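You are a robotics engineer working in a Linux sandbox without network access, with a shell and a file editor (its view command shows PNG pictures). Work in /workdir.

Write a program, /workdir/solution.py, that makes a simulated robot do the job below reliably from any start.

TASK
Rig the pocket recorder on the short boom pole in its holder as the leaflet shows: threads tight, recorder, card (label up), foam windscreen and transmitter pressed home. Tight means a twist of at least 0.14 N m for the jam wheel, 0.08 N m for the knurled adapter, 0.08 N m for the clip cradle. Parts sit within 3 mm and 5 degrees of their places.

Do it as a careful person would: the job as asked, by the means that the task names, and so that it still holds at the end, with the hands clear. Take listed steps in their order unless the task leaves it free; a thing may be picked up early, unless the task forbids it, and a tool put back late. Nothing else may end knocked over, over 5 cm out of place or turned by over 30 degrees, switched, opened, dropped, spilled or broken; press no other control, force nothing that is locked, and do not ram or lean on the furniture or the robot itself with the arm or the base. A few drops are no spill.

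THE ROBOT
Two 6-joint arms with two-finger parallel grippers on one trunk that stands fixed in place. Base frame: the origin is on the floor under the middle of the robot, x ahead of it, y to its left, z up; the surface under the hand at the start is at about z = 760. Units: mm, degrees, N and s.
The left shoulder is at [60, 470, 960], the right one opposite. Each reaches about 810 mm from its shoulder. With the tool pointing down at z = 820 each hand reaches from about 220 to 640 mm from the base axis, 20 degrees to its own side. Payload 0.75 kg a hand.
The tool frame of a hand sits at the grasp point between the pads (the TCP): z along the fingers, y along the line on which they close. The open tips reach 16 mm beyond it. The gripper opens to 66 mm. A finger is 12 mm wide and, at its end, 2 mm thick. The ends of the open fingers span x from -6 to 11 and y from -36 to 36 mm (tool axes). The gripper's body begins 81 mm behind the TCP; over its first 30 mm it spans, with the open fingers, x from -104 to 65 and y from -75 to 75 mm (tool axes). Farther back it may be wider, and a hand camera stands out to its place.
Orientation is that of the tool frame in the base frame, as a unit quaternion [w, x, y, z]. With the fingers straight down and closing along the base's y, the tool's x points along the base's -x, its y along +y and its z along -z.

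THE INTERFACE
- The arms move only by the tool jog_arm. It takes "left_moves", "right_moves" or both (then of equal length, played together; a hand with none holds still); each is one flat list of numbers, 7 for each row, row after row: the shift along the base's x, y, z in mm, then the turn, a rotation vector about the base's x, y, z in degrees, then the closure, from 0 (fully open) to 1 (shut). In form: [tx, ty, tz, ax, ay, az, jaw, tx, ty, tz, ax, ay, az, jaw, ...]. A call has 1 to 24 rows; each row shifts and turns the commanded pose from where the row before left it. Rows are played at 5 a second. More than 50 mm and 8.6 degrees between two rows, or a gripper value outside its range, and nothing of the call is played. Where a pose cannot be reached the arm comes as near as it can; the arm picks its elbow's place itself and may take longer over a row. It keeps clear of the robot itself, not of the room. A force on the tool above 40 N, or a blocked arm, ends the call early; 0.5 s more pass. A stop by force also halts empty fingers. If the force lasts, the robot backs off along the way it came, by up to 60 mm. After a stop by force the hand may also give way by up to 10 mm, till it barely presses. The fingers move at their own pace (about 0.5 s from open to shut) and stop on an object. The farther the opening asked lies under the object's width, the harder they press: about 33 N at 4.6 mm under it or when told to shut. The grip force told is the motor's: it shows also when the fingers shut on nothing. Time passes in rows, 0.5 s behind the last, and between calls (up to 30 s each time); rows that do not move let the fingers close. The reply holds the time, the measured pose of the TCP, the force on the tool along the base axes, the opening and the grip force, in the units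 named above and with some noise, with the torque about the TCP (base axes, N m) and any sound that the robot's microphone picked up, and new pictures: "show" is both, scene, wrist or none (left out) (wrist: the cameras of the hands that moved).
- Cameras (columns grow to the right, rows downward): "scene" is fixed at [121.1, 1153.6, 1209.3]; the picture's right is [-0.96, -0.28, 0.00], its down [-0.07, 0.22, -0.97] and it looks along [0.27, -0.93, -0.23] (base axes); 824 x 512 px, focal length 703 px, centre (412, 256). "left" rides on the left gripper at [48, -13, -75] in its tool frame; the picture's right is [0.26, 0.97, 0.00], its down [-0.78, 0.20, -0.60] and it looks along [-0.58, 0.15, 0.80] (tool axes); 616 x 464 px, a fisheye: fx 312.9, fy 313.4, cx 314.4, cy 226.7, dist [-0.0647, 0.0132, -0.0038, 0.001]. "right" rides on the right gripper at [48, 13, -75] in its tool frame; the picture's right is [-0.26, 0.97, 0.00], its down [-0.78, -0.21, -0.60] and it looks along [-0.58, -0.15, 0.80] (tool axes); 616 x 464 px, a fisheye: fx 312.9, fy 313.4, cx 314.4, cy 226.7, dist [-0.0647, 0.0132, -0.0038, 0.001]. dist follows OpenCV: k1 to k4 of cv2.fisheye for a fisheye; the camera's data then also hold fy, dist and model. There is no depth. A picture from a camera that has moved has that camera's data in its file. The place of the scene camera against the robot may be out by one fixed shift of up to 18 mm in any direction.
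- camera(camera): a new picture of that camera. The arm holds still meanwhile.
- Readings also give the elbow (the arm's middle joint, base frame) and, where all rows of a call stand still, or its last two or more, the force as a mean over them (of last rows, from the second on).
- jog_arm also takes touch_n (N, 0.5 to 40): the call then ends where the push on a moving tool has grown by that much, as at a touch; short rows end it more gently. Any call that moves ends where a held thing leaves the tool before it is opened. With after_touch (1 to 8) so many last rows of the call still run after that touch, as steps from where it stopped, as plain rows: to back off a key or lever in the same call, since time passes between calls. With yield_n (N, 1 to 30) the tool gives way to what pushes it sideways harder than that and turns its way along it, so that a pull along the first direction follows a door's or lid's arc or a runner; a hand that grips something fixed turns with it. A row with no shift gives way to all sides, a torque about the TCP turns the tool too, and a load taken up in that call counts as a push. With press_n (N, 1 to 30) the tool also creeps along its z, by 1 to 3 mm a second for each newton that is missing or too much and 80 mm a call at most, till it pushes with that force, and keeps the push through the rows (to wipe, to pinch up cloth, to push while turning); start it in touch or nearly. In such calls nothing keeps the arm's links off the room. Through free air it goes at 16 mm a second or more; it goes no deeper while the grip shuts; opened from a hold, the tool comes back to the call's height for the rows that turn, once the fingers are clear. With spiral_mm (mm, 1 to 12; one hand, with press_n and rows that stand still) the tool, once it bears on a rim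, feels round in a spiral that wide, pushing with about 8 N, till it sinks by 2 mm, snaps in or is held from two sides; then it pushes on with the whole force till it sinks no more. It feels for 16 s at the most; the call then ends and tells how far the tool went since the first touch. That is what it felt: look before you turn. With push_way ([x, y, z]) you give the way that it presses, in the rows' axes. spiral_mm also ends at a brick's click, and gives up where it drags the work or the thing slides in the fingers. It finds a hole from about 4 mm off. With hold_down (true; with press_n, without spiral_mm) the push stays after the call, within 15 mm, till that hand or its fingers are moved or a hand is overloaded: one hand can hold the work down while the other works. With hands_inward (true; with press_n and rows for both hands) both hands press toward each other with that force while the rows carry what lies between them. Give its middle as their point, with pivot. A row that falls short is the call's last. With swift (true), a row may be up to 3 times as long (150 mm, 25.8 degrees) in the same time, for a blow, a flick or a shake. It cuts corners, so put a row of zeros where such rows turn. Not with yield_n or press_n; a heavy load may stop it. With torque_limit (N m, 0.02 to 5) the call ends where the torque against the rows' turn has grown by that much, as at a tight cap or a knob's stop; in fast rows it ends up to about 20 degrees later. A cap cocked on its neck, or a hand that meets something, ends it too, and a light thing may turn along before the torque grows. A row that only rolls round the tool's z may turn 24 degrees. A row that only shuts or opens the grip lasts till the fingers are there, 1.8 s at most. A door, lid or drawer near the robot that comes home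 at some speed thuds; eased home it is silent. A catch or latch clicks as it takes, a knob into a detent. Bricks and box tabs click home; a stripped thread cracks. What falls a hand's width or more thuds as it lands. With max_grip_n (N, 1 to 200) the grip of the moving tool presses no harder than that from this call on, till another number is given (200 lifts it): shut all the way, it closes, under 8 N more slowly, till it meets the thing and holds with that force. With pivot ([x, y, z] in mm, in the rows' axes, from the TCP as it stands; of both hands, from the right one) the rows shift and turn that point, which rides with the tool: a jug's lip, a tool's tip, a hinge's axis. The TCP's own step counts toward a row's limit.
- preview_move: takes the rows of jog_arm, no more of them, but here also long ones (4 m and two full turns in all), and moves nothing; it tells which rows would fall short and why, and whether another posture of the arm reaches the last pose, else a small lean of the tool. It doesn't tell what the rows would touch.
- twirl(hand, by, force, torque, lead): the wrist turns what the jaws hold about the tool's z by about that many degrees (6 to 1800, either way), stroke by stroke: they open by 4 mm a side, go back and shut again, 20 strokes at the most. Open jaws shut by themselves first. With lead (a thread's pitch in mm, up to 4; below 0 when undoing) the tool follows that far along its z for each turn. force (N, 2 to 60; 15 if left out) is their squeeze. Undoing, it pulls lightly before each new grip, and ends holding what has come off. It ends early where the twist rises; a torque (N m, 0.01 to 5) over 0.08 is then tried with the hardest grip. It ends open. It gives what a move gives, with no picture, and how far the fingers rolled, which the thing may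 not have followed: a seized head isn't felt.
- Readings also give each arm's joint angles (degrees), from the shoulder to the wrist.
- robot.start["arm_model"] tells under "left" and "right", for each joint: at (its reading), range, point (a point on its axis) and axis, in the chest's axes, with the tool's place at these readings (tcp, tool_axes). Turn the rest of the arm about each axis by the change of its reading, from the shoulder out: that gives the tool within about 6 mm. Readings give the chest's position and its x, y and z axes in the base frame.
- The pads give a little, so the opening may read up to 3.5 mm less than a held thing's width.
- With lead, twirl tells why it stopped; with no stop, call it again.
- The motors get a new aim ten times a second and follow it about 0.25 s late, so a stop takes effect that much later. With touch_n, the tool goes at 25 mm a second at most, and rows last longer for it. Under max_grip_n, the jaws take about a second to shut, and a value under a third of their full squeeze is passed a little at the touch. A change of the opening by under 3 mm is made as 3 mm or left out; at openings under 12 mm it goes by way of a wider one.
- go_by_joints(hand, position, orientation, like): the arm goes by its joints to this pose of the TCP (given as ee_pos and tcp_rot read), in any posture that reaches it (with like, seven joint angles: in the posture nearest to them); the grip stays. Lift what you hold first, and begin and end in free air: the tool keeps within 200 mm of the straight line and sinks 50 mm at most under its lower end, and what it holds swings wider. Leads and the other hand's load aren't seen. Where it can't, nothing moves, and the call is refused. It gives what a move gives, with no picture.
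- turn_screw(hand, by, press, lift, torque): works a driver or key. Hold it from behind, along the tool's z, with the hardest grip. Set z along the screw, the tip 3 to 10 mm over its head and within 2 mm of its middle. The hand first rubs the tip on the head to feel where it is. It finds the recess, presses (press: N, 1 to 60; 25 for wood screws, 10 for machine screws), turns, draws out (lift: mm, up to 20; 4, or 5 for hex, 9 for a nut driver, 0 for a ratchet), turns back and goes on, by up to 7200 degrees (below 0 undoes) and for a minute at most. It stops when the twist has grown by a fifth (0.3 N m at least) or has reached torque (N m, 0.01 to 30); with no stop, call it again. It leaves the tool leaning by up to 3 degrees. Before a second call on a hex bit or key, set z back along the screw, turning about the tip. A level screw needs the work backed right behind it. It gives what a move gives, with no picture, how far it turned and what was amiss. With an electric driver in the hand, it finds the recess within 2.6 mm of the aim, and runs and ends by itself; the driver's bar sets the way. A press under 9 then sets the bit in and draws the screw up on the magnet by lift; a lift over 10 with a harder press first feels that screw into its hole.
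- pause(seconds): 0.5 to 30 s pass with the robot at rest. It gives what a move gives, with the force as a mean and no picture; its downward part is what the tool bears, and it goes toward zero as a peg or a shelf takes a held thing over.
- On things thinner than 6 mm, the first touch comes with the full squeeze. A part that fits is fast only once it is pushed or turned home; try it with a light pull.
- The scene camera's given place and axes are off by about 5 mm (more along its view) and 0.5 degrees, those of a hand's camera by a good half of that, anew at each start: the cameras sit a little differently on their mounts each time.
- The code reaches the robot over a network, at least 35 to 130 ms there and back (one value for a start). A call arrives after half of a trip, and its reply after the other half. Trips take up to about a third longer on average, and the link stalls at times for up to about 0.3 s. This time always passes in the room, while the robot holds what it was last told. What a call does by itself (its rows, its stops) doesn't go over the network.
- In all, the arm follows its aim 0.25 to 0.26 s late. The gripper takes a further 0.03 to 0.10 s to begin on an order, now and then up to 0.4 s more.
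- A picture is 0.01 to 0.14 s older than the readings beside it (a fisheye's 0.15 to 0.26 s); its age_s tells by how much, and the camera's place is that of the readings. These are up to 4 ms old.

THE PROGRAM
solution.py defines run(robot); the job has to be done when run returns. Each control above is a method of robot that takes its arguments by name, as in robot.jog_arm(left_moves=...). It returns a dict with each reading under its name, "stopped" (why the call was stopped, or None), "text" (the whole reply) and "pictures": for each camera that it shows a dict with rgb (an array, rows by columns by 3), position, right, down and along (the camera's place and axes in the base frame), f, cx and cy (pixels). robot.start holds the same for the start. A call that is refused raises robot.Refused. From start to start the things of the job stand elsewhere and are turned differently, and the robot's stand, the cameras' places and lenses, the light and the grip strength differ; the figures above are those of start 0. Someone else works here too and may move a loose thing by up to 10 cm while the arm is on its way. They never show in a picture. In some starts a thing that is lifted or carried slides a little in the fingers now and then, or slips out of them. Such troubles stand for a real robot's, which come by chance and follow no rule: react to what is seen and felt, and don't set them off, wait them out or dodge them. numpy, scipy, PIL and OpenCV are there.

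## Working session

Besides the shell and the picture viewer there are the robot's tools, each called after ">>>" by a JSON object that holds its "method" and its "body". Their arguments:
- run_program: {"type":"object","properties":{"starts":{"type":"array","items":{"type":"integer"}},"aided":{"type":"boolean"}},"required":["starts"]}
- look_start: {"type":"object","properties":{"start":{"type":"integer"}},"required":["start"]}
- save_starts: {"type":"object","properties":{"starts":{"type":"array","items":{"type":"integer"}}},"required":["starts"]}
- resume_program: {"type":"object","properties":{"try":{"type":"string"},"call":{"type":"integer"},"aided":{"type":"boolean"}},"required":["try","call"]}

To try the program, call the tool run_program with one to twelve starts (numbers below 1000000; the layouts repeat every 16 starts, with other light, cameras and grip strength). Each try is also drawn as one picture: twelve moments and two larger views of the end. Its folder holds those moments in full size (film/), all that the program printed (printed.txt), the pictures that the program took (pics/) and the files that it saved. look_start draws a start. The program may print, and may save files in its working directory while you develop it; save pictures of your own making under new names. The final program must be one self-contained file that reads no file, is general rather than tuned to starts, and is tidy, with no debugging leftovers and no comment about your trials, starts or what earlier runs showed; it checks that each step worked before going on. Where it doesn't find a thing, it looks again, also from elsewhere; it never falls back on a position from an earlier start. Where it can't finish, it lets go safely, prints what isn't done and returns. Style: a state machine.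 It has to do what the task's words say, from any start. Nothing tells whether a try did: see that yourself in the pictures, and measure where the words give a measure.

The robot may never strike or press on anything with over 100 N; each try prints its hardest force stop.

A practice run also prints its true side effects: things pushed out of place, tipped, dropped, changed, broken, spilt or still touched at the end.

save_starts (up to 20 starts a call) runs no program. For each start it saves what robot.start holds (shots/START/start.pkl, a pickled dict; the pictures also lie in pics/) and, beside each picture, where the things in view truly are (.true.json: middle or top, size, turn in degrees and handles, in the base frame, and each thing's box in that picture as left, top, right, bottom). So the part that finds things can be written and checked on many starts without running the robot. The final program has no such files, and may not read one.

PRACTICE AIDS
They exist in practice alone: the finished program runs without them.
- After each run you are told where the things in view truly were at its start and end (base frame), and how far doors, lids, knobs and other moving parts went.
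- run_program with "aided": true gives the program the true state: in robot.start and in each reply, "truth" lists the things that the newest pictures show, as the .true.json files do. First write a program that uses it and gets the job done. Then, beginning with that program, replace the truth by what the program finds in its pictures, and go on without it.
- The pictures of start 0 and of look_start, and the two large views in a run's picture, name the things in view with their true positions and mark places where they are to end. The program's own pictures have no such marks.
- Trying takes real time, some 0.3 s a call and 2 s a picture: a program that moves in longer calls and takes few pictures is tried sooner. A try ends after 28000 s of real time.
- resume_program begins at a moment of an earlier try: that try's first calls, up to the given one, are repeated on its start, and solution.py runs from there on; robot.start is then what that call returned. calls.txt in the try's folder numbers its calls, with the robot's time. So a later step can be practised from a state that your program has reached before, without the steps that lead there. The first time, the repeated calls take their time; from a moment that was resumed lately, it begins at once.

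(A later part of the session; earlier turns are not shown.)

```bash
cd /workdir; cat src/00* src/10* src/20* src/30*
```

```text
"""Rig the pocket recorder on the short boom pole.

All planning is done in the frame of the work board (origin in the middle of its top, x away from the robot, z up).
The board's printed grid tells where a hand camera truly is; parts are found by fitting their outlines.
Units are mm, degrees, N and s.
"""
import math

import cv2
import numpy as np
from scipy.spatial import ConvexHull, cKDTree
from scipy.spatial.transform import Rotation

# ----------------------------------------------------------------------------------------------------------------------
# Geometry
# ----------------------------------------------------------------------------------------------------------------------
EX, EY, EZ = np.eye(3)


class Trouble(Exception):
    """A step did not work; it may be tried again."""


class Lost(Trouble):
    """A part has left the fingers, or the place where it was put."""


class Slid(Trouble):
    """A part sits so badly in the fingers that it has to be set down and taken anew."""


def norm(v):
    return np.linalg.norm(v, axis=-1)


def unit(v):
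    v = np.asarray(v, float)
    return v / (norm(v)[..., None] + 1e-12)


def wrap(degrees):
    return (np.asarray(degrees) + 180.0) % 360.0 - 180.0


def turn(vector):
    """Rotation matrix of a rotation vector in degrees."""
    return cv2.Rodrigues(np.radians(np.asarray(vector, float)))[0]


def turn_of(matrix):
    """Rotation vector in degrees of a rotation matrix."""
    return np.degrees(Rotation.from_matrix(matrix).as_rotvec())


def about(axis, degrees):
    """Rotation matrices about coordinate axis 0, 1 or 2, for one angle or an array of angles."""
    angle = np.radians(np.asarray(degrees, float))
    i, j = (axis + 1) % 3, (axis + 2) % 3
    out = np.zeros(angle.shape + (3, 3))
    out[..., axis, axis] = 1.0
    out[..., i, i] = out[..., j, j] = np.cos(angle)
    out[..., j, i] = np.sin(angle)
    out[..., i, j] = -np.sin(angle)
    return out


def pose(position=(0.0, 0.0, 0.0), rotation=None):
    """Homogeneous matrices from positions and rotations."""
    position = np.asarray(position, float)
    rotation = np.eye(3) if rotation is None else np.asarray(rotation, float)
    out = np.zeros(np.broadcast_shapes(position.shape[:-1], rotation.shape[:-2]) + (4, 4))
    out[..., :3, :3] = rotation
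    out[..., :3, 3] = position
    out[..., 3, 3] = 1.0
    return out


def inverse(frame):
    back = np.swapaxes(frame[..., :3, :3], -1, -2)
    return pose(-(back @ frame[..., :3, 3:])[..., 0], back)


def apply(frame, points):
    return np.asarray(points, float) @ np.swapaxes(frame[..., :3, :3], -1, -2) + (
        frame[:3, 3] if frame.ndim == 2 else frame[..., None, :3, 3])


def shifted(frame, shift):
    return pose(shift) @ frame


def nudged(frame, step):
    """A frame moved by six numbers (shift and rotation vector) given in its own axes."""
    return frame @ pose(step[:3], turn(step[3:]))


def step_to(frame, other):
    """The six numbers that nudge one frame into another."""
    local = inverse(frame) @ other
    return np.r_[local[:3, 3], turn_of(local[:3, :3])]


def swung(frame, centre, vector):
    """A frame turned about a point by a rotation vector."""
    return pose(centre, turn(vector)) @ pose(-np.asarray(centre, float)) @ frame


def flat(x, y, z, yaw):
    return pose((x, y, z), about(2, yaw))


def yaw_of(frame):
    return math.degrees(math.atan2(frame[1, 0], frame[0, 0]))


def tilt_of(frame):
    return math.degrees(math.acos(np.clip(frame[2, 2], -1.0, 1.0)))


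def between(first, second, share):
    step = step_to(first, second)
    return nudged(first, step * share)


def jacobian(function, x, delta=0.01):
    value = function(x)
    return value, np.stack([(function(x + delta * e) - value) / delta for e in np.eye(len(x))], axis=-1)


class Kinematics:
    """Closed-form model of one arm. Both arms use the joint signs of an arm whose roll axes point outward."""
    JOINTS = [0, 1, 3, 4, 5, 6]

    def __init__(self, model, chest):
        at = np.array(model["at"])[self.JOINTS]
        points = np.array(model["point"])[self.JOINTS] + np.array(chest)
        axes = np.array(model["axis"])[self.JOINTS]
        self.sign = np.ones(6)
        self.sign[0] = np.sign(axes[0, 2])
        self.sign[3] = np.sign(axes[3] @ (points[4] - points[2]))
        self.sign[5] = np.sign(axes[5] @ np.array(model["tool_axes"][2]))
        self.limits = np.sort(np.array(model["range"])[self.JOINTS] * self.sign[:, None], axis=1)
        self.shoulder = points[1]
        upper = points[2] - points[1]
        self.upper, self.fore = norm(upper), norm(points[4] - points[2])
        self.tool = norm(np.array(model["tcp"]) + np.array(chest) - points[4])
        heading = math.radians(at[0] * self.sign[0])
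        ahead = upper[0] * math.cos(heading) + upper[1] * math.sin(heading)
        self.crank = math.degrees(math.atan2(ahead, upper[2])) - at[1]

    def elbow_and_wrist(self, q):
        waist = about(2, q[..., 0])
        elbow = self.shoulder + self.upper * (waist @ about(1, q[..., 1] + self.crank))[..., 2]
        forearm = waist @ about(1, q[..., 1] + q[..., 2])
        return elbow, elbow + self.fore * forearm[..., 2], forearm

    def forward(self, q):
        _, wrist, forearm = self.elbow_and_wrist(q)
        rotation = forearm @ about(2, q[..., 3]) @ about(1, q[..., 4]) @ about(2, q[..., 5])
        return pose(wrist + self.tool * rotation[..., 2], rotation)

    def backward(self, frame):
        """Joint angles for tool frames, always with the wrist bent the same way. Beyond reach the arm is stretched."""
        rotation = frame[..., :3, :3]
        reach = frame[..., :3, 3] - self.tool * rotation[..., 2] - self.shoulder
        cosine = (norm(reach) ** 2 - self.upper ** 2 - self.fore ** 2) / (2 * self.upper * self.fore)
        bend = np.arccos(np.clip(cosine, -1.0, 1.0))
        waist = np.degrees(np.arctan2(reach[..., 1], reach[..., 0]))
        lift = np.degrees(np.arctan2(norm(reach[..., :2]), reach[..., 2])
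                          - np.arctan2(self.fore * np.sin(bend), self.upper + self.fore * np.cos(bend))) - self.crank
        elbow = np.degrees(bend) + self.crank
        rest = np.swapaxes(about(2, waist) @ about(1, lift + elbow), -1, -2) @ rotation
        roll = np.degrees(np.arctan2(rest[..., 1, 2], rest[..., 0, 2]))
        pitch = np.degrees(np.arccos(np.clip(rest[..., 2, 2], -1.0, 1.0)))
        spin = np.degrees(np.arctan2(rest[..., 2, 1], -rest[..., 2, 0]))
        return np.stack([waist, lift, elbow, roll, pitch, spin], axis=-1)

    def slack(self, q):
        """Degrees to the nearest joint limit; elbow and wrist count from bends that still steer well."""
        margin = np.minimum(q - self.limits[:, 0], self.limits[:, 1] - q).min(axis=-1)
        return np.minimum(margin, np.minimum(q[..., 2] - self.crank - 16.0, q[..., 4] - 10.0))

    def read(self, reply, side):
        """Joint angles from all the rounded readings of a reply."""
        coarse = np.array(reply[side + "_joint angles"])[self.JOINTS] * self.sign
        w, x, y, z = reply[side + "_tcp_rot"]
        told = pose(reply[side + "_ee_pos"], Rotation.from_quat([x, y, z, w]).as_matrix())
        weight = np.array([10.0, 10.0, 10.0, 15.0, 15.0, 15.0])
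        error, slope = jacobian(lambda q: step_to(told, self.forward(q)) * weight, coarse)
        return coarse - np.linalg.solve(slope.T @ slope + 20.0 ** 2 * np.eye(6), slope.T @ error)


# ----------------------------------------------------------------------------------------------------------------------
# Pictures, and the board as a measuring target
# ----------------------------------------------------------------------------------------------------------------------
BOARD_LEVEL = 771.0
BOARD_GREEN = np.array([140.0, 180.0, 148.0])
BOARD_HALF = np.array([145.0, 400.0])
GRID_PITCH = np.array([19.814, 20.0])
GRID_LINES = [GRID_PITCH[0] * np.arange(-6.5, 7.0),
              GRID_PITCH[1] * np.arange(-19.0, 20.0) + np.resize([0.16, -0.31, 0.0, 0.31, -0.16], 39)]


class Picture:
    """A picture with its lens; `frame` is the camera's pose over the board once that is known."""

    def __init__(self, data):
        self.rgb = np.asarray(data["rgb"])
        self.soft = cv2.GaussianBlur(self.rgb.astype(np.float32), (0, 0), 0.8) + 2.0
        self.focal = np.array([data["f"], data.get("fy", data["f"])], float)
        self.centre = np.array([data["cx"], data["cy"]], float)
        self.dist = np.array(data["dist"], float) if "dist" in data else None
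        self.frame = np.eye(4)
        self.located = False
        self.hidden = np.zeros(self.rgb.shape[:2], np.uint8)

    def bulge(self, angle):
        square = angle * angle
        return 1 + square * (self.dist[0] + square * (self.dist[1] + square * (self.dist[2] + square * self.dist[3])))

    def pixels_of_local(self, points):
        if self.dist is None:
            return points[..., :2] / np.maximum(points[..., 2:], 1.0) * self.focal + self.centre
        radius = norm(points[..., :2]) + 1e-9
        angle = np.minimum(np.arctan2(radius, points[..., 2]), 1.6)
        return points[..., :2] * (angle * self.bulge(angle) / radius)[..., None] * self.focal + self.centre

    def pixels(self, points):
        return self.pixels_of_local((np.asarray(points, float) - self.frame[:3, 3]) @ self.frame[:3, :3])

    def local_rays(self, pixels):
        offset = (np.asarray(pixels, float) - self.centre) / self.focal
        if self.dist is None:
            return unit(np.concatenate([offset, np.ones_like(offset[..., :1])], axis=-1))
        radius = norm(offset) + 1e-9
        angle = radius
        for _ in range(6):
            angle = radius / self.bulge(angle)
        return np.concatenate([offset * (np.sin(angle) / radius)[..., None], np.cos(angle)[..., None]], axis=-1)

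    def rays(self, pixels):
        return self.local_rays(pixels) @ self.frame[:3, :3].T

    def on_level(self, pixels, height):
        rays = self.rays(pixels)
        return self.frame[:3, 3] + rays * ((height - self.frame[2, 3]) / np.minimum(rays[..., 2:], -1e-3))

    def sample(self, image, pixels, how=cv2.INTER_LINEAR):
        pixels = np.asarray(pixels, np.float32)
        rows = pixels.reshape(pixels.shape[0], -1, 2)
        out = cv2.remap(image, rows[..., 0], rows[..., 1], how, borderMode=cv2.BORDER_REPLICATE)
        return out.reshape(pixels.shape[:-1] + image.shape[2:])

    def shows(self, pixels):
        """Which pixels lie well inside the picture and are not covered by the fingers."""
        height, width = self.hidden.shape
        inside = (pixels.min(axis=-1) > 2) & (pixels[..., 0] < width - 3) & (pixels[..., 1] < height - 3)
        inside &= norm(pixels - self.centre) < 1.0 * self.focal[0]
        return inside & (self.sample(self.hidden, pixels, cv2.INTER_NEAREST) == 0)


def is_green(colour):
    red, green, blue = np.moveaxis(colour, -1, 0)
    return (green > 1.06 * red) & (green > 1.06 * blue) & (green > 55) & (blue > 0.45 * green)


def is_wood(colour):
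    red, green, blue = np.moveaxis(colour, -1, 0)
    return (red > 1.15 * green) & (green > 1.15 * blue) & (red > 45)


def find_board(start):
    """Rough place of the board in the base frame: the rectangle that best covers the green in the first pictures."""
    cell, low = 10.0, np.array([0.0, -1000.0])
    votes = np.zeros((100, 200), np.float32)
    for data in start["pictures"].values():
        picture = Picture(data)
        picture.frame = pose(np.array(data["position"]) - BOARD_LEVEL * EZ,
                             np.column_stack([data["right"], data["down"], data["along"]]))
        spots = np.stack(np.meshgrid(*(np.arange(n) + 0.5 for n in votes.shape), indexing="ij"), axis=-1) * cell + low
        local = apply(inverse(picture.frame), np.c_[spots.reshape(-1, 2), np.zeros(votes.size)])
        pixels = picture.pixels_of_local(local)
        colour = picture.sample(picture.soft, pixels)
        good = picture.shows(pixels) & (local[:, 2] > 0) & (picture.frame[2, 3] > 0.3 * norm(local))
        votes += (good * (1.0 * is_green(colour) - 1.0 * is_wood(colour))).reshape(votes.shape)
    size = (2 * BOARD_HALF / cell).astype(int) | 1
    score = cv2.boxFilter(votes, -1, (int(size[1]), int(size[0])), normalize=False, borderType=cv2.BORDER_CONSTANT)
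    best = np.argwhere(score >= score.max() - 2.0).mean(axis=0)
    return np.r_[(best + 0.5) * cell + low, BOARD_LEVEL]


def grid_points(picture):
    """Sub-pixel points on the bright lines of the green board, with the lines' directions."""
    board = cv2.morphologyEx(is_green(picture.soft).astype(np.uint8), cv2.MORPH_CLOSE, np.ones((7, 7), np.uint8))
    board = cv2.erode(board & (picture.hidden == 0), np.ones((9, 9), np.uint8))
    light = np.log(cv2.GaussianBlur(picture.soft.mean(axis=2), (0, 0), 1.0) + 6.0)
    dy, dx = np.gradient(light)
    dxy, dxx = np.gradient(dx)
    dyy = np.gradient(dy, axis=0)
    spread = np.hypot((dxx - dyy) / 2, dxy)
    across, along = (dxx + dyy) / 2 - spread, (dxx + dyy) / 2 + spread
    rows, columns = np.nonzero((board > 0) & (across < -0.005) & (np.abs(along) < -0.35 * across))
    at = (rows, columns)
    angle = 0.5 * np.arctan2(2 * dxy[at], dxx[at] - dyy[at])
    normal = np.stack([-np.sin(angle), np.cos(angle)], axis=1)
    offset = -normal * ((dx[at] * normal[:, 0] + dy[at] * normal[:, 1]) / across[at])[:, None]
    keep = np.abs(offset).max(axis=1) <= 0.55
    points, ways = (np.stack([columns, rows], axis=1) + offset)[keep], np.exp(1j * angle[keep])
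    if len(points) < 50:
        return points[:0], points[:0]
    near = cKDTree(points).query(points, 24)[1]
    offsets = (points[near] - points[:, None]) @ np.array([1.0, 1j])
    same = ((np.abs((offsets / ways[:, None]).imag) < 1.0 + 0.15 * np.abs(offsets)) & (np.abs(offsets) < 12.0)
            & (np.abs((ways[near] / ways[:, None]).real) > 0.9))
    offsets -= (same * offsets).sum(axis=1, keepdims=True) / same.sum(axis=1, keepdims=True)
    angle, keep = 0.5 * np.angle((same * offsets ** 2).sum(axis=1)), same.sum(axis=1) >= 5
    return points[keep], np.stack([np.cos(angle), np.sin(angle)], axis=1)[keep]


class GridFit:
    """The pose of a camera from the grid in its picture, starting from a rough guess."""

    def __init__(self, picture, guess):
        self.picture, self.guess = picture, guess
        self.points, directions = grid_points(picture)
        self.rays = picture.local_rays(self.points)
        self.planes = unit(np.cross(self.rays, picture.local_rays(self.points + 0.5 * directions)))
        self.frame = guess.copy()
        self.axis = np.zeros(len(self.points), int)
        self.usable = np.zeros(len(self.points), bool)
        self.information = np.zeros((6, 6))
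        self.support = 0

    def orient(self, rough):
        """Turn the camera until the lines run along the board's axes."""
        rotation = self.frame[:3, :3]
        for scale in (0.15, 0.1, 0.07, 0.05, 0.04, 0.03, 0.03) if rough else (0.05,):
            planes = self.planes @ rotation.T
            along = (np.abs(planes[:, 1]) < np.abs(planes[:, 0])).astype(int)
            error = planes[np.arange(len(planes)), along]
            self.axis, self.usable = 1 - along, np.abs(error) < 0.15
            if rough:
                slope = np.cross(planes, np.eye(3)[along])
                weighted = slope / (1 + (error[:, None] / scale) ** 2) ** 2
                step = np.linalg.solve(weighted.T @ slope + 0.5 * np.eye(3), -weighted.T @ error)
                rotation = cv2.Rodrigues(step)[0] @ rotation
        self.frame = pose(self.frame[:3, 3], rotation)

    def place(self, span):
        """Height from the size of the cells; position from their phase, in the cell nearest to the guess."""
        rays = self.rays @ self.frame[:3, :3].T
        steep = self.usable & (rays[:, 2] < -0.4)
        heights = self.frame[2, 3] + np.arange(-span, span, 0.25)
        waves = [np.exp(2j * np.pi * np.outer(heights, (rays[:, a] / -rays[:, 2])[steep & (self.axis == a)][::3])
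                        / GRID_PITCH[a]).sum(axis=1) for a in (0, 1)]
        best = np.argmax(np.abs(waves[0]) + np.abs(waves[1]))
        self.frame[2, 3] = heights[best]
        for a in (0, 1):
            position = GRID_LINES[a][7] - np.angle(waves[a][best]) / (2 * np.pi) * GRID_PITCH[a]
            self.frame[a, 3] = position + GRID_PITCH[a] * round((self.frame[a, 3] - position) / GRID_PITCH[a])

    def choose_cell(self, cells):
        """Shift by whole cells until the green ends where the board does."""
        rows, columns = np.mgrid[4:self.picture.rgb.shape[0]:4, 4:self.picture.rgb.shape[1]:4]
        pixels = np.stack([columns.ravel(), rows.ravel()], axis=1).astype(float)
        rays = self.picture.local_rays(pixels) @ self.frame[:3, :3].T
        keep = self.picture.shows(pixels) & (rays[:, 2] < -0.35)
        colour = self.picture.soft[rows.ravel(), columns.ravel()][keep]
        spots = (self.frame[:3, 3] - rays * (self.frame[2, 3] / rays[:, 2:]))[keep, :2]
        green, wood = spots[is_green(colour)], spots[is_wood(colour)]
        scores = []
        shifts = [np.array([i, j]) * GRID_PITCH for i in range(-cells, cells + 1) for j in range(-cells, cells + 1)]
        for shift in shifts:
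            beyond = (np.abs(green + shift) > BOARD_HALF + 3).any(axis=1).sum()
            within = (np.abs(wood + shift) < BOARD_HALF - 3).all(axis=1).sum()
            scores.append(beyond + within)
        order = np.argsort(scores)
        self.frame[:2, 3] += shifts[order[0]]
        return scores[order[1]] - scores[order[0]]

    def polish(self, scales, trust):
        """Least squares on the distance of each point to its line; `trust` holds the guess's spread in mm and degrees."""
        count = np.arange(len(self.rays))
        prior = np.diag(np.repeat(1.0 / np.array(trust) ** 2, 3))
        for scale in scales:
            position, rotation = self.frame[:3, 3], self.frame[:3, :3]
            rays = self.rays @ rotation.T
            spots = position - rays * (position[2] / np.minimum(rays[:, 2:], -1e-3))
            good = self.usable & (rays[:, 2] < -0.2) & (np.abs(spots[:, :2]) < BOARD_HALF - 11).all(axis=1)
            line = np.zeros(len(rays))
            for a in (0, 1):
                mine = self.axis == a
                line[mine] = GRID_LINES[a][np.abs(spots[mine, a, None] - GRID_LINES[a]).argmin(axis=1)]
            normal = np.eye(3)[self.axis] * position[2]
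            normal[:, 2] = line - position[self.axis]
            length = norm(normal)
            normal /= length[:, None]
            slope = np.zeros((len(rays), 6))
            slope[count, self.axis] = -rays[:, 2] / length
            slope[:, 2] = rays[count, self.axis] / length
            slope[:, 3:] = np.radians(np.cross(rays, normal))
            slope *= self.picture.focal[0]
            error = (normal * rays).sum(axis=1) * self.picture.focal[0]
            weight = 0.3 * good / (1 + (error / scale) ** 2) ** 2
            self.information = (slope * weight[:, None]).T @ slope
            pull = (slope * weight[:, None]).T @ error
            away = np.r_[position - self.guess[:3, 3], turn_of(rotation @ self.guess[:3, :3].T)]
            step = np.linalg.solve(self.information + prior, -pull - prior @ away)
            self.frame = pose(position + step[:3], turn(step[3:]) @ rotation)
            near = good & (np.abs(error) < 0.8)
            counts = [int((near & (self.axis == a)).sum()) for a in (0, 1)]
            shares = [counts[a] / max(1, (good & (self.axis == a)).sum()) for a in (0, 1)]
            self.support = min(counts) if min(shares) > 0.6 else 0
        return self.support

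    def solve(self, cells=0):
        """True if the grid fixed the pose. With `cells`, the guess may be out by so many cells."""
        if len(self.points) < 150:
            return False
        if not cells:
            self.orient(False)
            if self.polish((4, 3, 2, 1.2, 0.8, 0.6, 0.6), (3.0, 1.0)) >= 60:
                return True
            self.frame = self.guess.copy()
        self.orient(True)
        self.place(25.0 if cells else 10.0)
        if cells:
            if self.choose_cell(cells) < 15:
                return False
            self.guess = self.frame.copy()
        return self.polish((3, 2, 1.2, 0.8, 0.6, 0.6), (10.0, 5.0)) >= 150
# ----------------------------------------------------------------------------------------------------------------------
# Calibration: from joint readings to the true places of tool and camera
# ----------------------------------------------------------------------------------------------------------------------
def nominal_mount(side):
    mirror = 1.0 if side == "right" else -1.0
    along = unit([-0.58, -0.153 * mirror, 0.80])
    right = unit([-0.255 * mirror, 0.967, 0.0])
    right = unit(right - along * (right @ along))
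    return pose((48.4, 12.7 * mirror, -75.0), np.column_stack([right, np.cross(along, right), along]))


def small_steps(first, second):
    """Shift and small turn from one frame to another in the outer axes, for arrays of frames."""
    change = second[..., :3, :3] @ np.swapaxes(first[..., :3, :3], -1, -2)
    skew = np.stack([change[..., 2, 1] - change[..., 1, 2], change[..., 0, 2] - change[..., 2, 0],
                     change[..., 1, 0] - change[..., 0, 1]], axis=-1)
    return np.concatenate([second[..., :3, 3] - first[..., :3, 3], np.degrees(skew / 2)], axis=-1)


def gravity_levers(q):
    """How far upper arm, forearm and hand reach out level, as shares of their lengths."""
    upper, fore, roll, pitch = np.radians([q[..., 1] + 11.0, q[..., 1] + q[..., 2], q[..., 3], q[..., 4]])
    hand = np.sin(fore) * np.cos(roll) * np.cos(pitch) + np.cos(fore) * np.sin(pitch)
    return np.sin(upper), np.sin(fore), hand


class Calibration:
    """Terms: place of the board (3), joint offsets (6), sag under gravity (3), seat of the camera on the tool (6)."""
    SPREAD = np.array([30.0, 30.0, 10.0] + [2.0] * 6 + [0.3] * 3 + [4.0] * 3 + [0.5] * 3)
    SCATTER = np.array([0.4] * 3 + [0.08] * 3)

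    def __init__(self, kinematics, side, board):
        self.kinematics, self.nominal = kinematics, nominal_mount(side)
        self.expected = np.r_[board, np.zeros(15)]
        self.terms = self.expected.copy()
        self.sightings, self.seats = [], []
        self.mount = self.nominal
        self.latest = None

    def bend(self, q, terms):
        upper, fore, hand = gravity_levers(q)
        none = np.zeros_like(upper)
        return terms[3:9] + np.stack([none, terms[9] * (upper + 0.6 * fore), terms[10] * fore, none,
                                      terms[11] * hand, none], axis=-1)

    def modelled(self, q, terms):
        return pose(-terms[:3]) @ self.kinematics.forward(q + self.bend(q, terms))

    def remainder(self, q):
        """What the model missed in the latest picture, fading with the change of posture."""
        if self.latest is None:
            return np.eye(4)
        then, place, step = self.latest
        step = step * math.exp(-(norm(q - then) / 25.0) ** 2)
        return pose(place + step[:3], turn(step[3:])) @ pose(-place)

    def tool(self, q):
        return self.remainder(q) @ self.modelled(q, self.terms)

    def joints(self, frames):
        """The readings at which the tool truly has these frames (without the remainder)."""
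        q = self.kinematics.backward(shifted(frames, self.terms[:3]))
        return q - self.bend(q, self.terms)

    def add_sighting(self, q, camera, information):
        spread = np.linalg.inv(information + 1e-3 * np.eye(6))
        self.sightings.append((q, camera, np.linalg.cholesky(np.linalg.inv(spread + np.diag(self.SCATTER ** 2))).T))
        self.refit()
        modelled = self.modelled(q, self.terms) @ self.mount
        missed = small_steps(modelled, camera)
        share = np.diag(self.SCATTER ** 2) @ np.linalg.inv(spread + np.diag(self.SCATTER ** 2))
        self.latest = q, modelled[:3, 3], share @ missed

    def add_seat(self, mount, information):
        spread = np.linalg.inv(information + 1e-3 * np.eye(6)) + np.diag((self.SCATTER * [1, 1, 1, 3, 3, 3]) ** 2)
        self.seats.append((mount, np.linalg.cholesky(np.linalg.inv(spread)).T))
        self.refit()

    def seated(self, terms):
        return pose(self.nominal[:3, 3] + terms[12:15], turn(terms[15:]) @ self.nominal[:3, :3])

    def misfits(self, terms):
        mount = self.seated(terms)
        rows = [white @ small_steps(seen, mount) for seen, white in self.seats]
        if self.sightings:
            q, seen, white = (np.array(column) for column in zip(*self.sightings))
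            rows += list((white @ small_steps(seen, self.modelled(q, terms) @ mount)[..., None])[..., 0])
        return np.array(rows)

    def refit(self):
        for _ in range(3):
            error, slope = jacobian(self.misfits, self.terms)
            weight = 1.0 / (1.0 + (norm(error) / 6.0) ** 2) if len(self.sightings) > 3 else np.ones(len(error))
            weighted = (slope * weight[:, None, None]).reshape(-1, len(self.terms))
            prior = 1.0 / self.SPREAD ** 2
            self.terms = self.terms - np.linalg.solve(
                weighted.T @ slope.reshape(weighted.shape) + np.diag(prior),
                weighted.T @ error.ravel() + prior * (self.terms - self.expected))
        self.mount = self.seated(self.terms)cat: 'src/00*': No such file or directory
```

```bash
cd /workdir; cat src/40* src/45* src/48*
```

```text
# ----------------------------------------------------------------------------------------------------------------------
# Shapes of the parts, as convex pieces and flat marks
# ----------------------------------------------------------------------------------------------------------------------
def corners(x, y, z):
    return np.array([(a, b, c) for a in x for b in y for c in z], float)


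def rounded(x, y, z, radius):
    """Points on a box with rounded edges."""
    ways = unit(corners((0, 1, 2.4), (0, 1, 2.4), (0, 1, 2.4))[1:])
    low, high = np.array([x, y, z], float).T
    signs = corners((-1, 1), (-1, 1), (-1, 1))
    centres = (low + high) / 2 + signs * ((high - low) / 2 - radius)
    return np.unique((centres[:, None] + radius * signs[:, None] * ways).reshape(-1, 3).round(3), axis=0)


def ring(radius, centre, axis=2, count=32):
    angle = np.linspace(0, 2 * np.pi, count, endpoint=False)
    circle = np.stack([np.cos(angle), np.sin(angle), 0 * angle], axis=1)
    return radius * np.roll(circle, (axis + 1) % 3, axis=1) + centre


def lathe(*profile):
    """Points of a body of revolution about z, from (radius, height) pairs."""
    return np.vstack([ring(radius, (0, 0, height)) for radius, height in profile])


class Piece:
    """A convex solid, or with `facing` a flat mark that shows from one side. `tint` names its colour, if it has one."""

    def __init__(self, points, tint, facing=None):
        self.points, self.tint, self.facing = np.asarray(points, float), tint, facing
        self.centre = self.points.mean(axis=0)
        if facing is None:
            hull = ConvexHull(self.points)
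            self.points = self.points[hull.vertices]
            self.planes = np.unique(hull.equations.round(4), axis=0)

    def outline(self, eye):
        """The corners of the outline as seen from a point, counter-clockwise."""
        view = unit(self.centre - eye)
        if self.facing is not None and view @ self.facing > -0.2:
            return self.points[:0]
        side = unit(np.cross(view, EX if abs(view[0]) < 0.8 else EY))
        local = (self.points - eye) @ np.column_stack([side, np.cross(view, side), view])
        spots = local[:, :2] / np.maximum(local[:, 2:], 1.0)
        return self.points[cv2.convexHull((1000 * spots).astype(np.float32), returnPoints=False)[:, 0]]

    def covers(self, eye, points, margin):
        """Which points lie within or behind this solid, grown by a margin."""
        start = self.planes[:, :3] @ eye + self.planes[:, 3] - margin
        rate = (points - eye) @ self.planes[:, :3].T
        with np.errstate(divide="ignore", invalid="ignore"):
            crossing = -start / rate
        enter = np.where(rate < 0, crossing, 0.0).max(axis=1)
        leave = np.where(rate > 0, crossing, 1.0).min(axis=1)
        return enter < np.minimum(leave, 1.0)


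def moved(pieces, frame):
    return [Piece(apply(frame, piece.points), piece.tint, None if piece.facing is None else frame[:3, :3] @ piece.facing)
            for piece in pieces]


def mirrored(points):
    points = np.array(points, float)
    return np.vstack([points, points * (-1, 1, 1)])


def slab(outline, low, high):
    return np.array([(x, y, z) for x, y in outline for z in (low, high)], float)


WHEEL_HEIGHT, ADAPTER_BODY, ADAPTER_HEIGHT = 9.2, 16.8, 23.6
STUD_SHOULDER, STUD_TOP = 85.7, 101.2
CRADLE_FLOOR = 19.5
SLOT = np.array([26.0, 23.4, 16.1])
JACK = np.array([0.0, -55.1, 18.2])
PORT_MARKS = {"card": [Piece(SLOT + corners((0.1,), (-13.5, 13.5), (-2.3, 2.3)), "dark", EX)],
              "transmitter": [Piece(ring(2.2, JACK - 0.1 * EY, axis=1), "dark", -EY)]}

SHAPES = {
    # Origin on the board, below the stud.
    "stud": [Piece(lathe((4.8, STUD_SHOULDER), (4.8, STUD_TOP)), "any"),
             Piece(lathe((8.5, 56.4), (8.5, STUD_SHOULDER - 0.7), (7.8, STUD_SHOULDER)), "any"),
             Piece(ring(4.7, (0, 0, STUD_TOP)), "any", EZ),
             Piece(rounded((-10.5, 10.5), (-13.7, 13.7), (28.4, 56.4), 3.5), "dark")],
    "holder": [Piece(corners((-54.5, 54.5), (-54, 310), (0, 8)), "dark"),
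               Piece(np.vstack([ring(16, (0, y, 42.5), axis=1) for y in (225, 375)]), "dark"),
               Piece(np.vstack([ring(12, (0, y, 42.5), axis=1) for y in (-13, 225)]), "dark"),
               Piece(lathe((8.5, 8), (8.5, STUD_TOP)), "any")],
    # Origin in the middle of the lower face.
    "wheel": [Piece(lathe((22.9, 0), (23.95, 1), (23.95, WHEEL_HEIGHT - 1), (22.9, WHEEL_HEIGHT)), "red"),
              Piece(ring(4.9, (0, 0, WHEEL_HEIGHT)), "any", EZ), Piece(ring(4.9, (0, 0, 0)), "any", -EZ)],
    # Origin in the mouth of the bore, z toward the screw.
    "adapter": [Piece(lathe((8.5, 0), (9.1, 0.6), (9.1, ADAPTER_BODY - 0.6), (8.5, ADAPTER_BODY)), "brass"),
                Piece(lathe((3.0, ADAPTER_BODY), (3.0, ADAPTER_HEIGHT)), "steel"),
                Piece(ring(4.8, (0, 0, 0)), "dark", -EZ), Piece(ring(8.9, (0, 0, ADAPTER_BODY)), "brass", EZ)],
    # Origin in the mouth of the threaded boss, y toward the nose.
    "cradle": [Piece(mirrored(slab([(29.2, -49.6), (29.2, -16), (16.5, 42), (15.2, 44.3), (12.3, 45.5)],
                                   CRADLE_FLOOR - 3.5, CRADLE_FLOOR)), "dark"),
               Piece(corners((27.2, 29.2), (-49.6, -16), (CRADLE_FLOOR - 3.5, 38.5)), "dark"),
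               Piece(corners((-27.2, -29.2), (-49.6, -16), (CRADLE_FLOOR - 3.5, 38.5)), "dark"),
               Piece(corners((-29.2, 29.2), (-49.6, -47.4), (CRADLE_FLOOR - 3.5, CRADLE_FLOOR + 4)), "dark"),
               Piece(lathe((10, 0), (10, CRADLE_FLOOR - 3)), "dark")],
    # Origin in the middle of the underside, y toward the microphones.
    "recorder": [Piece(rounded((-26, 26), (-55.1, 55.1), (0, 30.2), 3.9), "pale"),
                 Piece(corners((-19.5, 19.5), (55, 59.5), (4, 26)), "dark"),
                 Piece(corners((-19, 19), (59.5, 80), (5, 25)), None),
                 Piece(corners((-20.9, 20.9), (13.6, 41.3), (30.4,)), "dark", EZ),
                 Piece(corners((-18.3, 18.3), (16.2, 38.8), (30.5,)), "bright", EZ),
                 Piece(ring(6.5, (0, -3.75, 30.5)), "red", EZ)]
    + [Piece(ring(4.1, (x, -21.85, 30.5)), "dark", EZ) for x in (-14.05, 0, 14.05)]
    + PORT_MARKS["card"] + PORT_MARKS["transmitter"],
    # Origin in the middle of the leading edge, which goes in along -z; the label faces +y.
    "card": [Piece(corners((-12, 12), (-1.05, 1.05), (0, 32)), "brass")],
    # Origin in the middle of the mouth, which goes on along -z.
    "foam": [Piece(np.maximum(rounded((-29.2, 29.2), (-21.3, 21.3), (-3, 46.5), 12), (-99, -99, 0)), "pale"),
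             Piece(corners((-20.5, 20.5), (-12, 12), (-0.1,)), "dark", -EZ)],
    # Origin at the tip of the plug, which goes in along -z.
    "transmitter": [Piece(rounded((-10, 10), (-8.1, 8.1), (13.8, 53.9), 2.3), "blue"),
                    Piece(lathe((0.8, 0), (1.6, 1.5), (1.6, 13.8)), "steel")],
}
WIDTHS = {"wheel": 47.0, "adapter": 18.0, "cradle": 58.4, "recorder": 52.0, "card": 2.1, "foam": 58.0,
          "transmitter": 20.0}
FINGER = [np.array([(-0.8, 0, 14.8), (8.8, 0, 14.8), (-0.8, 1.8, 14.8), (8.8, 1.8, 14.8), (-27.2, 7.5, -57.6),
                    (21, 5, -37), (19.2, 25, -37), (-27.2, 26, -57.6)]),
          np.vstack([ring(8.3, (19.6, y, -49.8), axis=1, count=12) for y in (5.7, 26.5)]),
          corners((-27, 24), (6, 30), (-56, -81))]


def held_pieces(name, gap, sight):
    """Seen from the hand, foam is squashed, the card's face glares and the adapter's far rim gives no edge end-on."""
    if name == "card":
        return [Piece(SHAPES[name][0].points, "glossy brass")]
    if name == "foam":
        return moved(SHAPES[name], np.diag([min(1.0, (gap + 1.4) / WIDTHS[name]), 1.0, 1.0, 1.0]))
    if name == "adapter" and abs(sight[2]) > 0.75:
        return [Piece(SHAPES[name][0].points, None)] + SHAPES[name][1:]
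    return SHAPES[name]


def finger_pieces(gap):
    return [Piece((points + (0, gap / 2, 0)) * (1, side, 1), "dark") for points in FINGER for side in (-1, 1)]
# ----------------------------------------------------------------------------------------------------------------------
# Fitting shapes to pictures
# ----------------------------------------------------------------------------------------------------------------------
def step_up(value, low, high):
    return np.clip((value - low) / (high - low), 0.0, 1.0)


def tint_share(colour, tint):
    """How well colours (scaled so that the board has its usual green) match a tint, from 0 to 1."""
    red, green, blue = np.moveaxis(np.log(colour + 4.0), -1, 0)
    grey = (1 - step_up(green - np.maximum(red, blue), 0.07, 0.16)) * (1 - step_up(np.abs(red - blue), 0.25, 0.45))
    if tint == "red":
        return step_up(red - green, 0.15, 0.4) * step_up(blue - green, -0.5, -0.25)
    if tint == "brass":
        return step_up(green - blue, 0.33, 0.6) * step_up(green - red, -0.45, -0.3)
    if tint == "glossy brass":
        return np.maximum(tint_share(colour, "brass"), step_up(np.minimum(red, green), 5.2, 5.4))
    if tint == "blue":
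        return step_up(blue - red, 0.25, 0.5) * step_up(blue - green, 0.0, 0.15)
    if tint == "pale":
        return 0.3 * step_up(green, 3.2, 3.8) + 0.7 * grey * step_up(green, 3.6, 4.2)
    if tint == "steel":
        return 0.3 + 0.7 * grey
    if tint == "dark":
        return np.maximum(1 - step_up(green, 4.0, 5.0), 0.6 * grey * (1 - step_up(green, 5.0, 5.3)))
    if tint == "bright":
        return step_up(green, 4.0, 5.0)
    return np.ones_like(red)


def dense(polygon, eye, spacing):
    """Points along a closed polygon, so many radians apart as seen from a point, and the directions there."""
    sides, sights = np.roll(polygon, -1, axis=0) - polygon, unit(polygon - eye)
    lengths = norm(np.roll(sights, -1, axis=0) - sights) + 1e-9
    ends = np.cumsum(lengths)
    places = np.arange(max(8, int(ends[-1] / spacing))) + 0.5
    places *= ends[-1] / len(places)
    index = np.searchsorted(ends, places)
    return polygon[index] + sides[index] * (1.0 - (ends[index] - places) / lengths[index])[:, None], unit(sides[index])


def paint(picture, pieces, frame, grow=0):
    """Mask of the pixels that solid pieces cover."""
    mask = np.zeros(picture.hidden.shape, np.uint8)
    eye = apply(inverse(frame), picture.frame[:3, 3])
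    for piece in pieces:
        if piece.facing is None:
            outline = piece.outline(eye)
            sides = np.roll(outline, -1, axis=0) - outline
            points = (outline[:, None] + sides[:, None] * np.linspace(0, 1, 6, endpoint=False)[:, None]).reshape(-1, 3)
            cv2.fillPoly(mask, [picture.pixels(apply(frame, points)).round().astype(np.int32)], 1)
    return cv2.dilate(mask, np.ones((2 * grow + 1, 2 * grow + 1), np.uint8))


class Edges:
    """The visible outline of a shape in one picture, and the edges that the picture shows near it."""

    def __init__(self, picture, pieces, frame, reach, covers=()):
        eye = apply(inverse(frame), picture.frame[:3, 3])
        points, ways, owners = [np.zeros((0, 3))], [np.zeros((0, 3))], [np.zeros(0, int)]
        for index, piece in enumerate(pieces):
            outline = piece.outline(eye)
            if len(outline) < 3 or piece.tint is None:
                continue
            spots, along = dense(outline, eye, 2.5 / picture.focal[0])
            free = np.ones(len(spots), bool)
            for other in pieces:
                if other is not piece and other.facing is None:
                    free &= ~other.covers(eye, spots, -0.3)
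            points.append(spots[free])
            ways.append(along[free])
            owners.append(np.full(free.sum(), index))
        points, ways, owners = np.vstack(points), np.vstack(ways), np.concatenate(owners)
        self.whole = len(points)
        self.picture, self.count = picture, 0
        if not self.whole:
            return
        world = apply(frame, points)
        pixels = picture.pixels(world)
        free = picture.shows(pixels) & (world[:, 2] > -0.5)
        for others, place in covers:
            back = inverse(place)
            for other in others:
                if other.facing is None:
                    free &= ~other.covers(apply(back, picture.frame[:3, 3]), apply(back, world), 0.5)
        self.points, self.owners, self.pixels = points[free], owners[free], pixels[free]
        self.count = int(free.sum())
        if not self.count:
            return
        tangent = unit(picture.pixels(apply(frame, self.points + 0.1 * ways[free])) - self.pixels)
        self.normals = np.stack([tangent[:, 1], -tangent[:, 0]], axis=1)
        self.search(pieces, tangent, reach)

    def search(self, pieces, tangent, reach):
        steps = np.arange(-reach - 2.0, reach + 2.01, 0.5)
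        line = self.pixels[:, None] + steps[:, None] * self.normals[:, None]
        colour = sum(self.picture.sample(self.picture.soft, line + k * tangent[:, None]) for k in (-1, 0, 1)) / 3
        share = np.ones(colour.shape[:2])
        plain = np.zeros(self.count, bool)
        for index in np.unique(self.owners):
            mine = self.owners == index
            share[mine] = tint_share(colour[mine], pieces[index].tint)
            plain[mine] = pieces[index].tint == "any"
        level = np.sqrt(colour)
        change = norm(level[:, 5:-3] - level[:, 3:-5])
        inside, outside = share[:, :-8], share[:, 8:]
        fitting = np.where(plain[:, None], 1.0, inside * (1.0 - 0.75 * outside))
        peak = np.zeros(change.shape, bool)
        peak[:, 1:-1] = (change[:, 1:-1] >= change[:, :-2]) & (change[:, 1:-1] > change[:, 2:])
        strength = peak * np.minimum(np.sqrt(change / 1.2), 1.3) * step_up(change, 0.1, 0.3) * fitting
        strength *= self.picture.sample(self.picture.hidden, line[:, 4:-4], cv2.INTER_NEAREST) == 0
        best = np.clip((strength * np.exp(-(steps[4:-4] / reach) ** 2)).argmax(axis=1), 1, change.shape[1] - 2)
        rows = np.arange(self.count)
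        before, here, after = (change[rows, best + k] for k in (-1, 0, 1))
        self.offset = steps[4:-4][best] + 0.25 * np.clip((before - after) / (before - 2 * here + after - 1e-6), -1, 1)
        self.strength = np.minimum(strength[rows, best], 1.0)

    def slopes(self, frame):
        """Pixels that each point moves outward for a shift (mm) or turn (degrees) in the shape's own axes."""
        moves = np.concatenate([np.broadcast_to(np.eye(3), (self.count, 3, 3)),
                                np.radians(np.cross(np.eye(3), self.points[:, None]))], axis=1)
        pixels = self.picture.pixels(apply(frame, self.points[:, None] + 0.05 * moves))
        return ((pixels - self.pixels[:, None]) * self.normals[:, None]).sum(axis=2) / 0.05


class Fit:
    """A shape's pose from one or more pictures. `spread` is the 6 x 6 covariance of the guess in the shape's axes."""

    def __init__(self, pictures, pieces, guess, spread, reaches=(10, 7, 5, 3, 2, 2), covers=()):
        self.frame, self.spread, self.quality, self.seen = guess, spread, 0.0, 0.0
        prior = np.linalg.inv(spread)
        for reach in reaches:
            views = [Edges(picture, pieces, self.frame, reach, covers) for picture in pictures]
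            views = [view for view in views if view.count >= 8]
            if not views:
                self.quality = self.seen = 0.0
                return
            slope = np.vstack([view.slopes(self.frame) for view in views])
            offset = np.concatenate([view.offset for view in views])
            strength = np.concatenate([view.strength for view in views])
            away, step = step_to(guess, self.frame), np.zeros(6)
            for scale in (0.8 * reach, 0.5 * reach, 0.35 * reach, 0.35 * reach):
                weight = strength / (1 + ((offset - slope @ step) / scale) ** 2) ** 2 / (0.35 * reach + 0.3) ** 2
                information = (slope * weight[:, None]).T @ slope + prior
                step = np.linalg.solve(information, (slope * weight[:, None]).T @ offset - prior @ away)
            self.frame, self.spread = nudged(self.frame, step), np.linalg.inv(information)
            self.quality = float(np.mean(np.minimum(2 * strength, 1.0) * np.exp(-(offset - slope @ step) ** 2)))
            self.seen = max(view.count / view.whole for view in views)
            self.count = len(offset)


def loose(shift, turning):
    """Covariance from spreads along and about a shape's axes."""
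    return np.diag(np.r_[np.broadcast_to(shift, 3), np.broadcast_to(turning, 3)].astype(float) ** 2)


def loose_in_world(frame, shift, turning):
    """The same from spreads along and about the board's axes."""
    both = np.kron(np.eye(2), frame[:3, :3])
    return both.T @ loose(shift, turning) @ both
# ----------------------------------------------------------------------------------------------------------------------
# Finding the parts that lie about
# ----------------------------------------------------------------------------------------------------------------------
TABLE_LEVEL, CARD_STAND = -11.0, 2.2
TAIL_DOWN = about(0, -20.5)[:, 2]
UPS = {"holder": [EZ], "wheel": [EZ], "adapter": [EY, EZ], "cradle": [TAIL_DOWN, EZ], "recorder": [EZ],
       "card": [EZ], "foam": [EY], "transmitter": [EY]}
CELL = 4.0
MAP = np.stack(np.meshgrid(np.arange(-152.0, 156.0, CELL), np.arange(-540.0, 540.0, CELL), indexing="ij"), axis=-1)


FRONTS = {"card": (np.array([0.0, 1.05, 21.0]), EY), "foam": (np.zeros(3), -EZ)}


def shows_front(name, picture, frame):
    """Whether the card shows white print, or the foam a mouth that is darker than its lip, on the expected side."""
    def colours(*spans):
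        return picture.sample(picture.soft, picture.pixels(apply(frame, FRONTS[name][0] + corners(*spans))))

    if name == "card":
        face = colours(np.arange(-8, 9), (0,), np.arange(-7, 7))
        note('front', np.mean(face[:, 2] > 0.55 * face[:, 1]))
        return np.mean(face[:, 2] > 0.55 * face[:, 1]) > 0.1
    mouth, lip = (np.median(colours(np.arange(-14, 15, 2), rows, (0,))) for rows in (np.arange(-2, 10), (-14, -15, -16)))
    note('front', mouth, lip)
    return mouth < 0.8 * lip


def solid_points(name):
    return np.vstack([piece.points for piece in SHAPES[name] if piece.facing is None])


def middle_of(name):
    points = solid_points(name)
    return (points.min(axis=0) + points.max(axis=0)) / 2


def resting(name, up, places, yaws):
    """Frames of a part that lies with one of its directions up and its middle over given places."""
    axis = np.cross(up, EZ)
    rotation = turn((unit(axis) if norm(axis) > 1e-6 else EX) * math.degrees(math.acos(np.clip(up[2], -1.0, 1.0))))
    middle = rotation @ middle_of(name)
    lying = pose((-middle[0], -middle[1], -(solid_points(name) @ rotation[2]).min()), rotation)
    places = np.asarray(places, float)
    level = np.where((np.abs(places) < BOARD_HALF + 5).all(axis=-1), 0.0, TABLE_LEVEL)
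    if name == "card" and up[2] > 0.9:
        level = level + CARD_STAND
    return pose(np.concatenate([places, level[..., None]], axis=-1), about(2, yaws)) @ lying


def squared_up(name, frame):
    """The frame of a round part that lies on its side, rolled so that its y points up."""
    if name != "adapter" or abs(frame[2, 2]) > 0.7:
        return frame
    side = unit(np.cross(EZ, frame[:3, 2]))
    return pose(frame[:3, 3], np.column_stack([side, np.cross(frame[:3, 2], side), frame[:3, 2]]))


def inner_points(name, count=70):
    """Points spread through the pieces that have a part's main colour."""
    points = solid_points(name)
    cloud = np.random.default_rng(0).uniform(points.min(axis=0), points.max(axis=0), (60 * count, 3))
    inside = [(cloud @ piece.planes[:, :3].T + piece.planes[:, 3] < 0).all(axis=1)
              for piece in SHAPES[name] if piece.facing is None and piece.tint in (None, SHAPES[name][0].tint)]
    return cloud[np.any(inside, axis=0)][:count]


class Evidence:
    """How much the pictures agree that there is something of a given colour at a point."""

    def __init__(self, pictures, likeness, covers):
        self.pictures, self.layers = pictures, []
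        for picture in pictures:
            known = picture.hidden.copy()
            for pieces, frame in covers:
                known |= paint(picture, pieces, frame, 3)
            self.layers.append(np.dstack([likeness(picture.soft), 1.0 - known]).astype(np.float32))

    def weighed(self, points):
        total, weights = np.zeros(points.shape[:-1]), np.zeros(points.shape[:-1])
        for picture, layer in zip(self.pictures, self.layers):
            pixels = picture.pixels(points)
            share, free = np.moveaxis(picture.sample(layer, pixels), -1, 0)
            sight = picture.frame[:3, 3] - points
            weight = free * picture.shows(pixels) * np.maximum(unit(sight)[..., 2] - 0.25, 0.0) * (250.0 / norm(sight)) ** 2
            total, weights = total + share * weight, weights + weight
        return total, weights

    def at(self, points):
        total, weights = self.weighed(points)
        return total / (weights + 0.05)

    def level(self, height):
        return self.at(np.dstack([MAP, np.full(MAP.shape[:2], height)])).astype(np.float32)


def main_colour(name):
    tint = SHAPES[name][0].tint
    if tint == "pale":
        return lambda colour: np.maximum(tint_share(colour, tint) - 0.3, 0.0) / 0.7
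    if tint == "dark":
        return lambda colour: tint_share(colour, tint) * ~(is_green(colour) | is_wood(colour))
    return lambda colour: tint_share(colour, tint)


def best_views(pictures, point, count):
    """The pictures that show a point largest."""
    shown = [picture for picture in pictures if picture.shows(picture.pixels([point]))[0]]
    return sorted(shown, key=lambda picture: norm(picture.frame[:3, 3] - point))[:count]


def lying_spread(frame, shift=5.0, yaw=10.0):
    return loose_in_world(frame, (shift, shift, 1.0), (1.5, 1.5, yaw))


def search(name, pictures, covers, near=None, radius=1e3):
    """The best fit of a part to the blobs of its colour; its `merit` is over 0.3 or so for the real thing."""
    evidence, inner = Evidence(pictures, main_colour(name), covers), inner_points(name)
    lying = apply(resting(name, UPS[name][0], (0.0, 0.0), 0.0), inner)
    size = np.sqrt(np.prod(np.ptp(lying[:, :2], axis=0) + 4.0)) / CELL
    chart = evidence.level(lying[:, 2].mean())
    chart = cv2.GaussianBlur(chart, (0, 0), 0.25 * size) - 0.7 * cv2.GaussianBlur(chart, (0, 0), 0.9 * size)
    if near is not None:
        chart[norm(MAP - near[:2]) > radius] = 0.0
    steps = np.linspace(-1.0, 1.0, 5) * (2.0 + 0.6 * size)
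    offsets, yaws = corners(steps, steps, (0,))[:, :2], np.arange(0.0, 360.0, 360.0 if name == "wheel" else 15.0)
    fits = []
    for _ in range(4):
        cell = np.unravel_index(chart.argmax(), chart.shape)
        if chart[cell] < 0.08 or (fits and max(fit.merit for fit in fits) > 0.55):
            break
        chart[norm(MAP - MAP[cell]) < 0.8 * size * CELL + 8.0] = 0.0
        views = best_views(pictures, np.r_[MAP[cell], lying[:, 2].mean()], 4)
        for up in UPS[name]:
            frames = resting(name, up, (MAP[cell] + offsets)[None], yaws[:, None])
            scores = evidence.at(apply(frames.reshape(-1, 4, 4), inner)).mean(axis=1).reshape(frames.shape[:2])
            tops = scores.max(axis=1)
            for _ in range(4):
                index = tops.argmax()
                if tops[index] < max(0.25, 0.8 * scores.max()):
                    break
                tops[np.abs(wrap(yaws - yaws[index])) < 50.0] = 0.0
                guess = frames[index, scores[index].argmax()]
                fit = Fit(views, SHAPES[name], guess, lying_spread(guess, 6.0, 15.0), (14, 10, 7, 5, 3, 2, 2), covers)
                fit.merit = fit.quality * min(1.0, 1.5 * evidence.at(apply(fit.frame, inner)).mean(), 2.5 * fit.seen)
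                fits.append(fit)
    return max(fits, key=lambda fit: fit.merit, default=None)


def find_holder(pictures):
    """The holder lies along the board: match its footprint, then fit the stud."""
    chart = Evidence(pictures, main_colour("holder"), ()).level(8.0)
    plate = SHAPES["holder"][0]
    size = (np.ptp(plate.points, axis=0)[:2] / CELL).round().astype(int) | 1
    sums = [cv2.boxFilter(chart, -1, (int(size[1] + rim), int(size[0] + rim)), normalize=False) for rim in (0, 8)]
    score = (2.5 * sums[0] - 1.5 * sums[1]) * (np.abs(MAP) < BOARD_HALF).all(axis=2)
    guess = pose(np.r_[MAP[np.unravel_index(score.argmax(), score.shape)] - plate.centre[:2], 0.0])
    return Fit(pictures, SHAPES["holder"], guess, loose((6, 6, 0.3), (0.2, 0.2, 1.0)), (14, 10, 7, 5, 3, 2))


def find_blocks(pictures, covers):
    """Boxes round the wooden blocks that stand on the board."""
    chart = Evidence(pictures, lambda c: 1.0 * (c[..., 0] > c[..., 1]) * (c[..., 1] > 1.12 * c[..., 2]), covers).level(8.0)
    solid = (chart > 0.6) & (np.abs(MAP) < BOARD_HALF - 14).all(axis=2)
    count, labels = cv2.connectedComponents(solid.astype(np.uint8))
    spots = [MAP[labels == label] for label in range(1, count)]
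    return boxes_at(np.eye(4), [np.c_[np.r_[cells.min(axis=0) - 2, 0], np.r_[cells.max(axis=0) + 2, 16]]
                                for cells in spots if len(cells) > 5])
```

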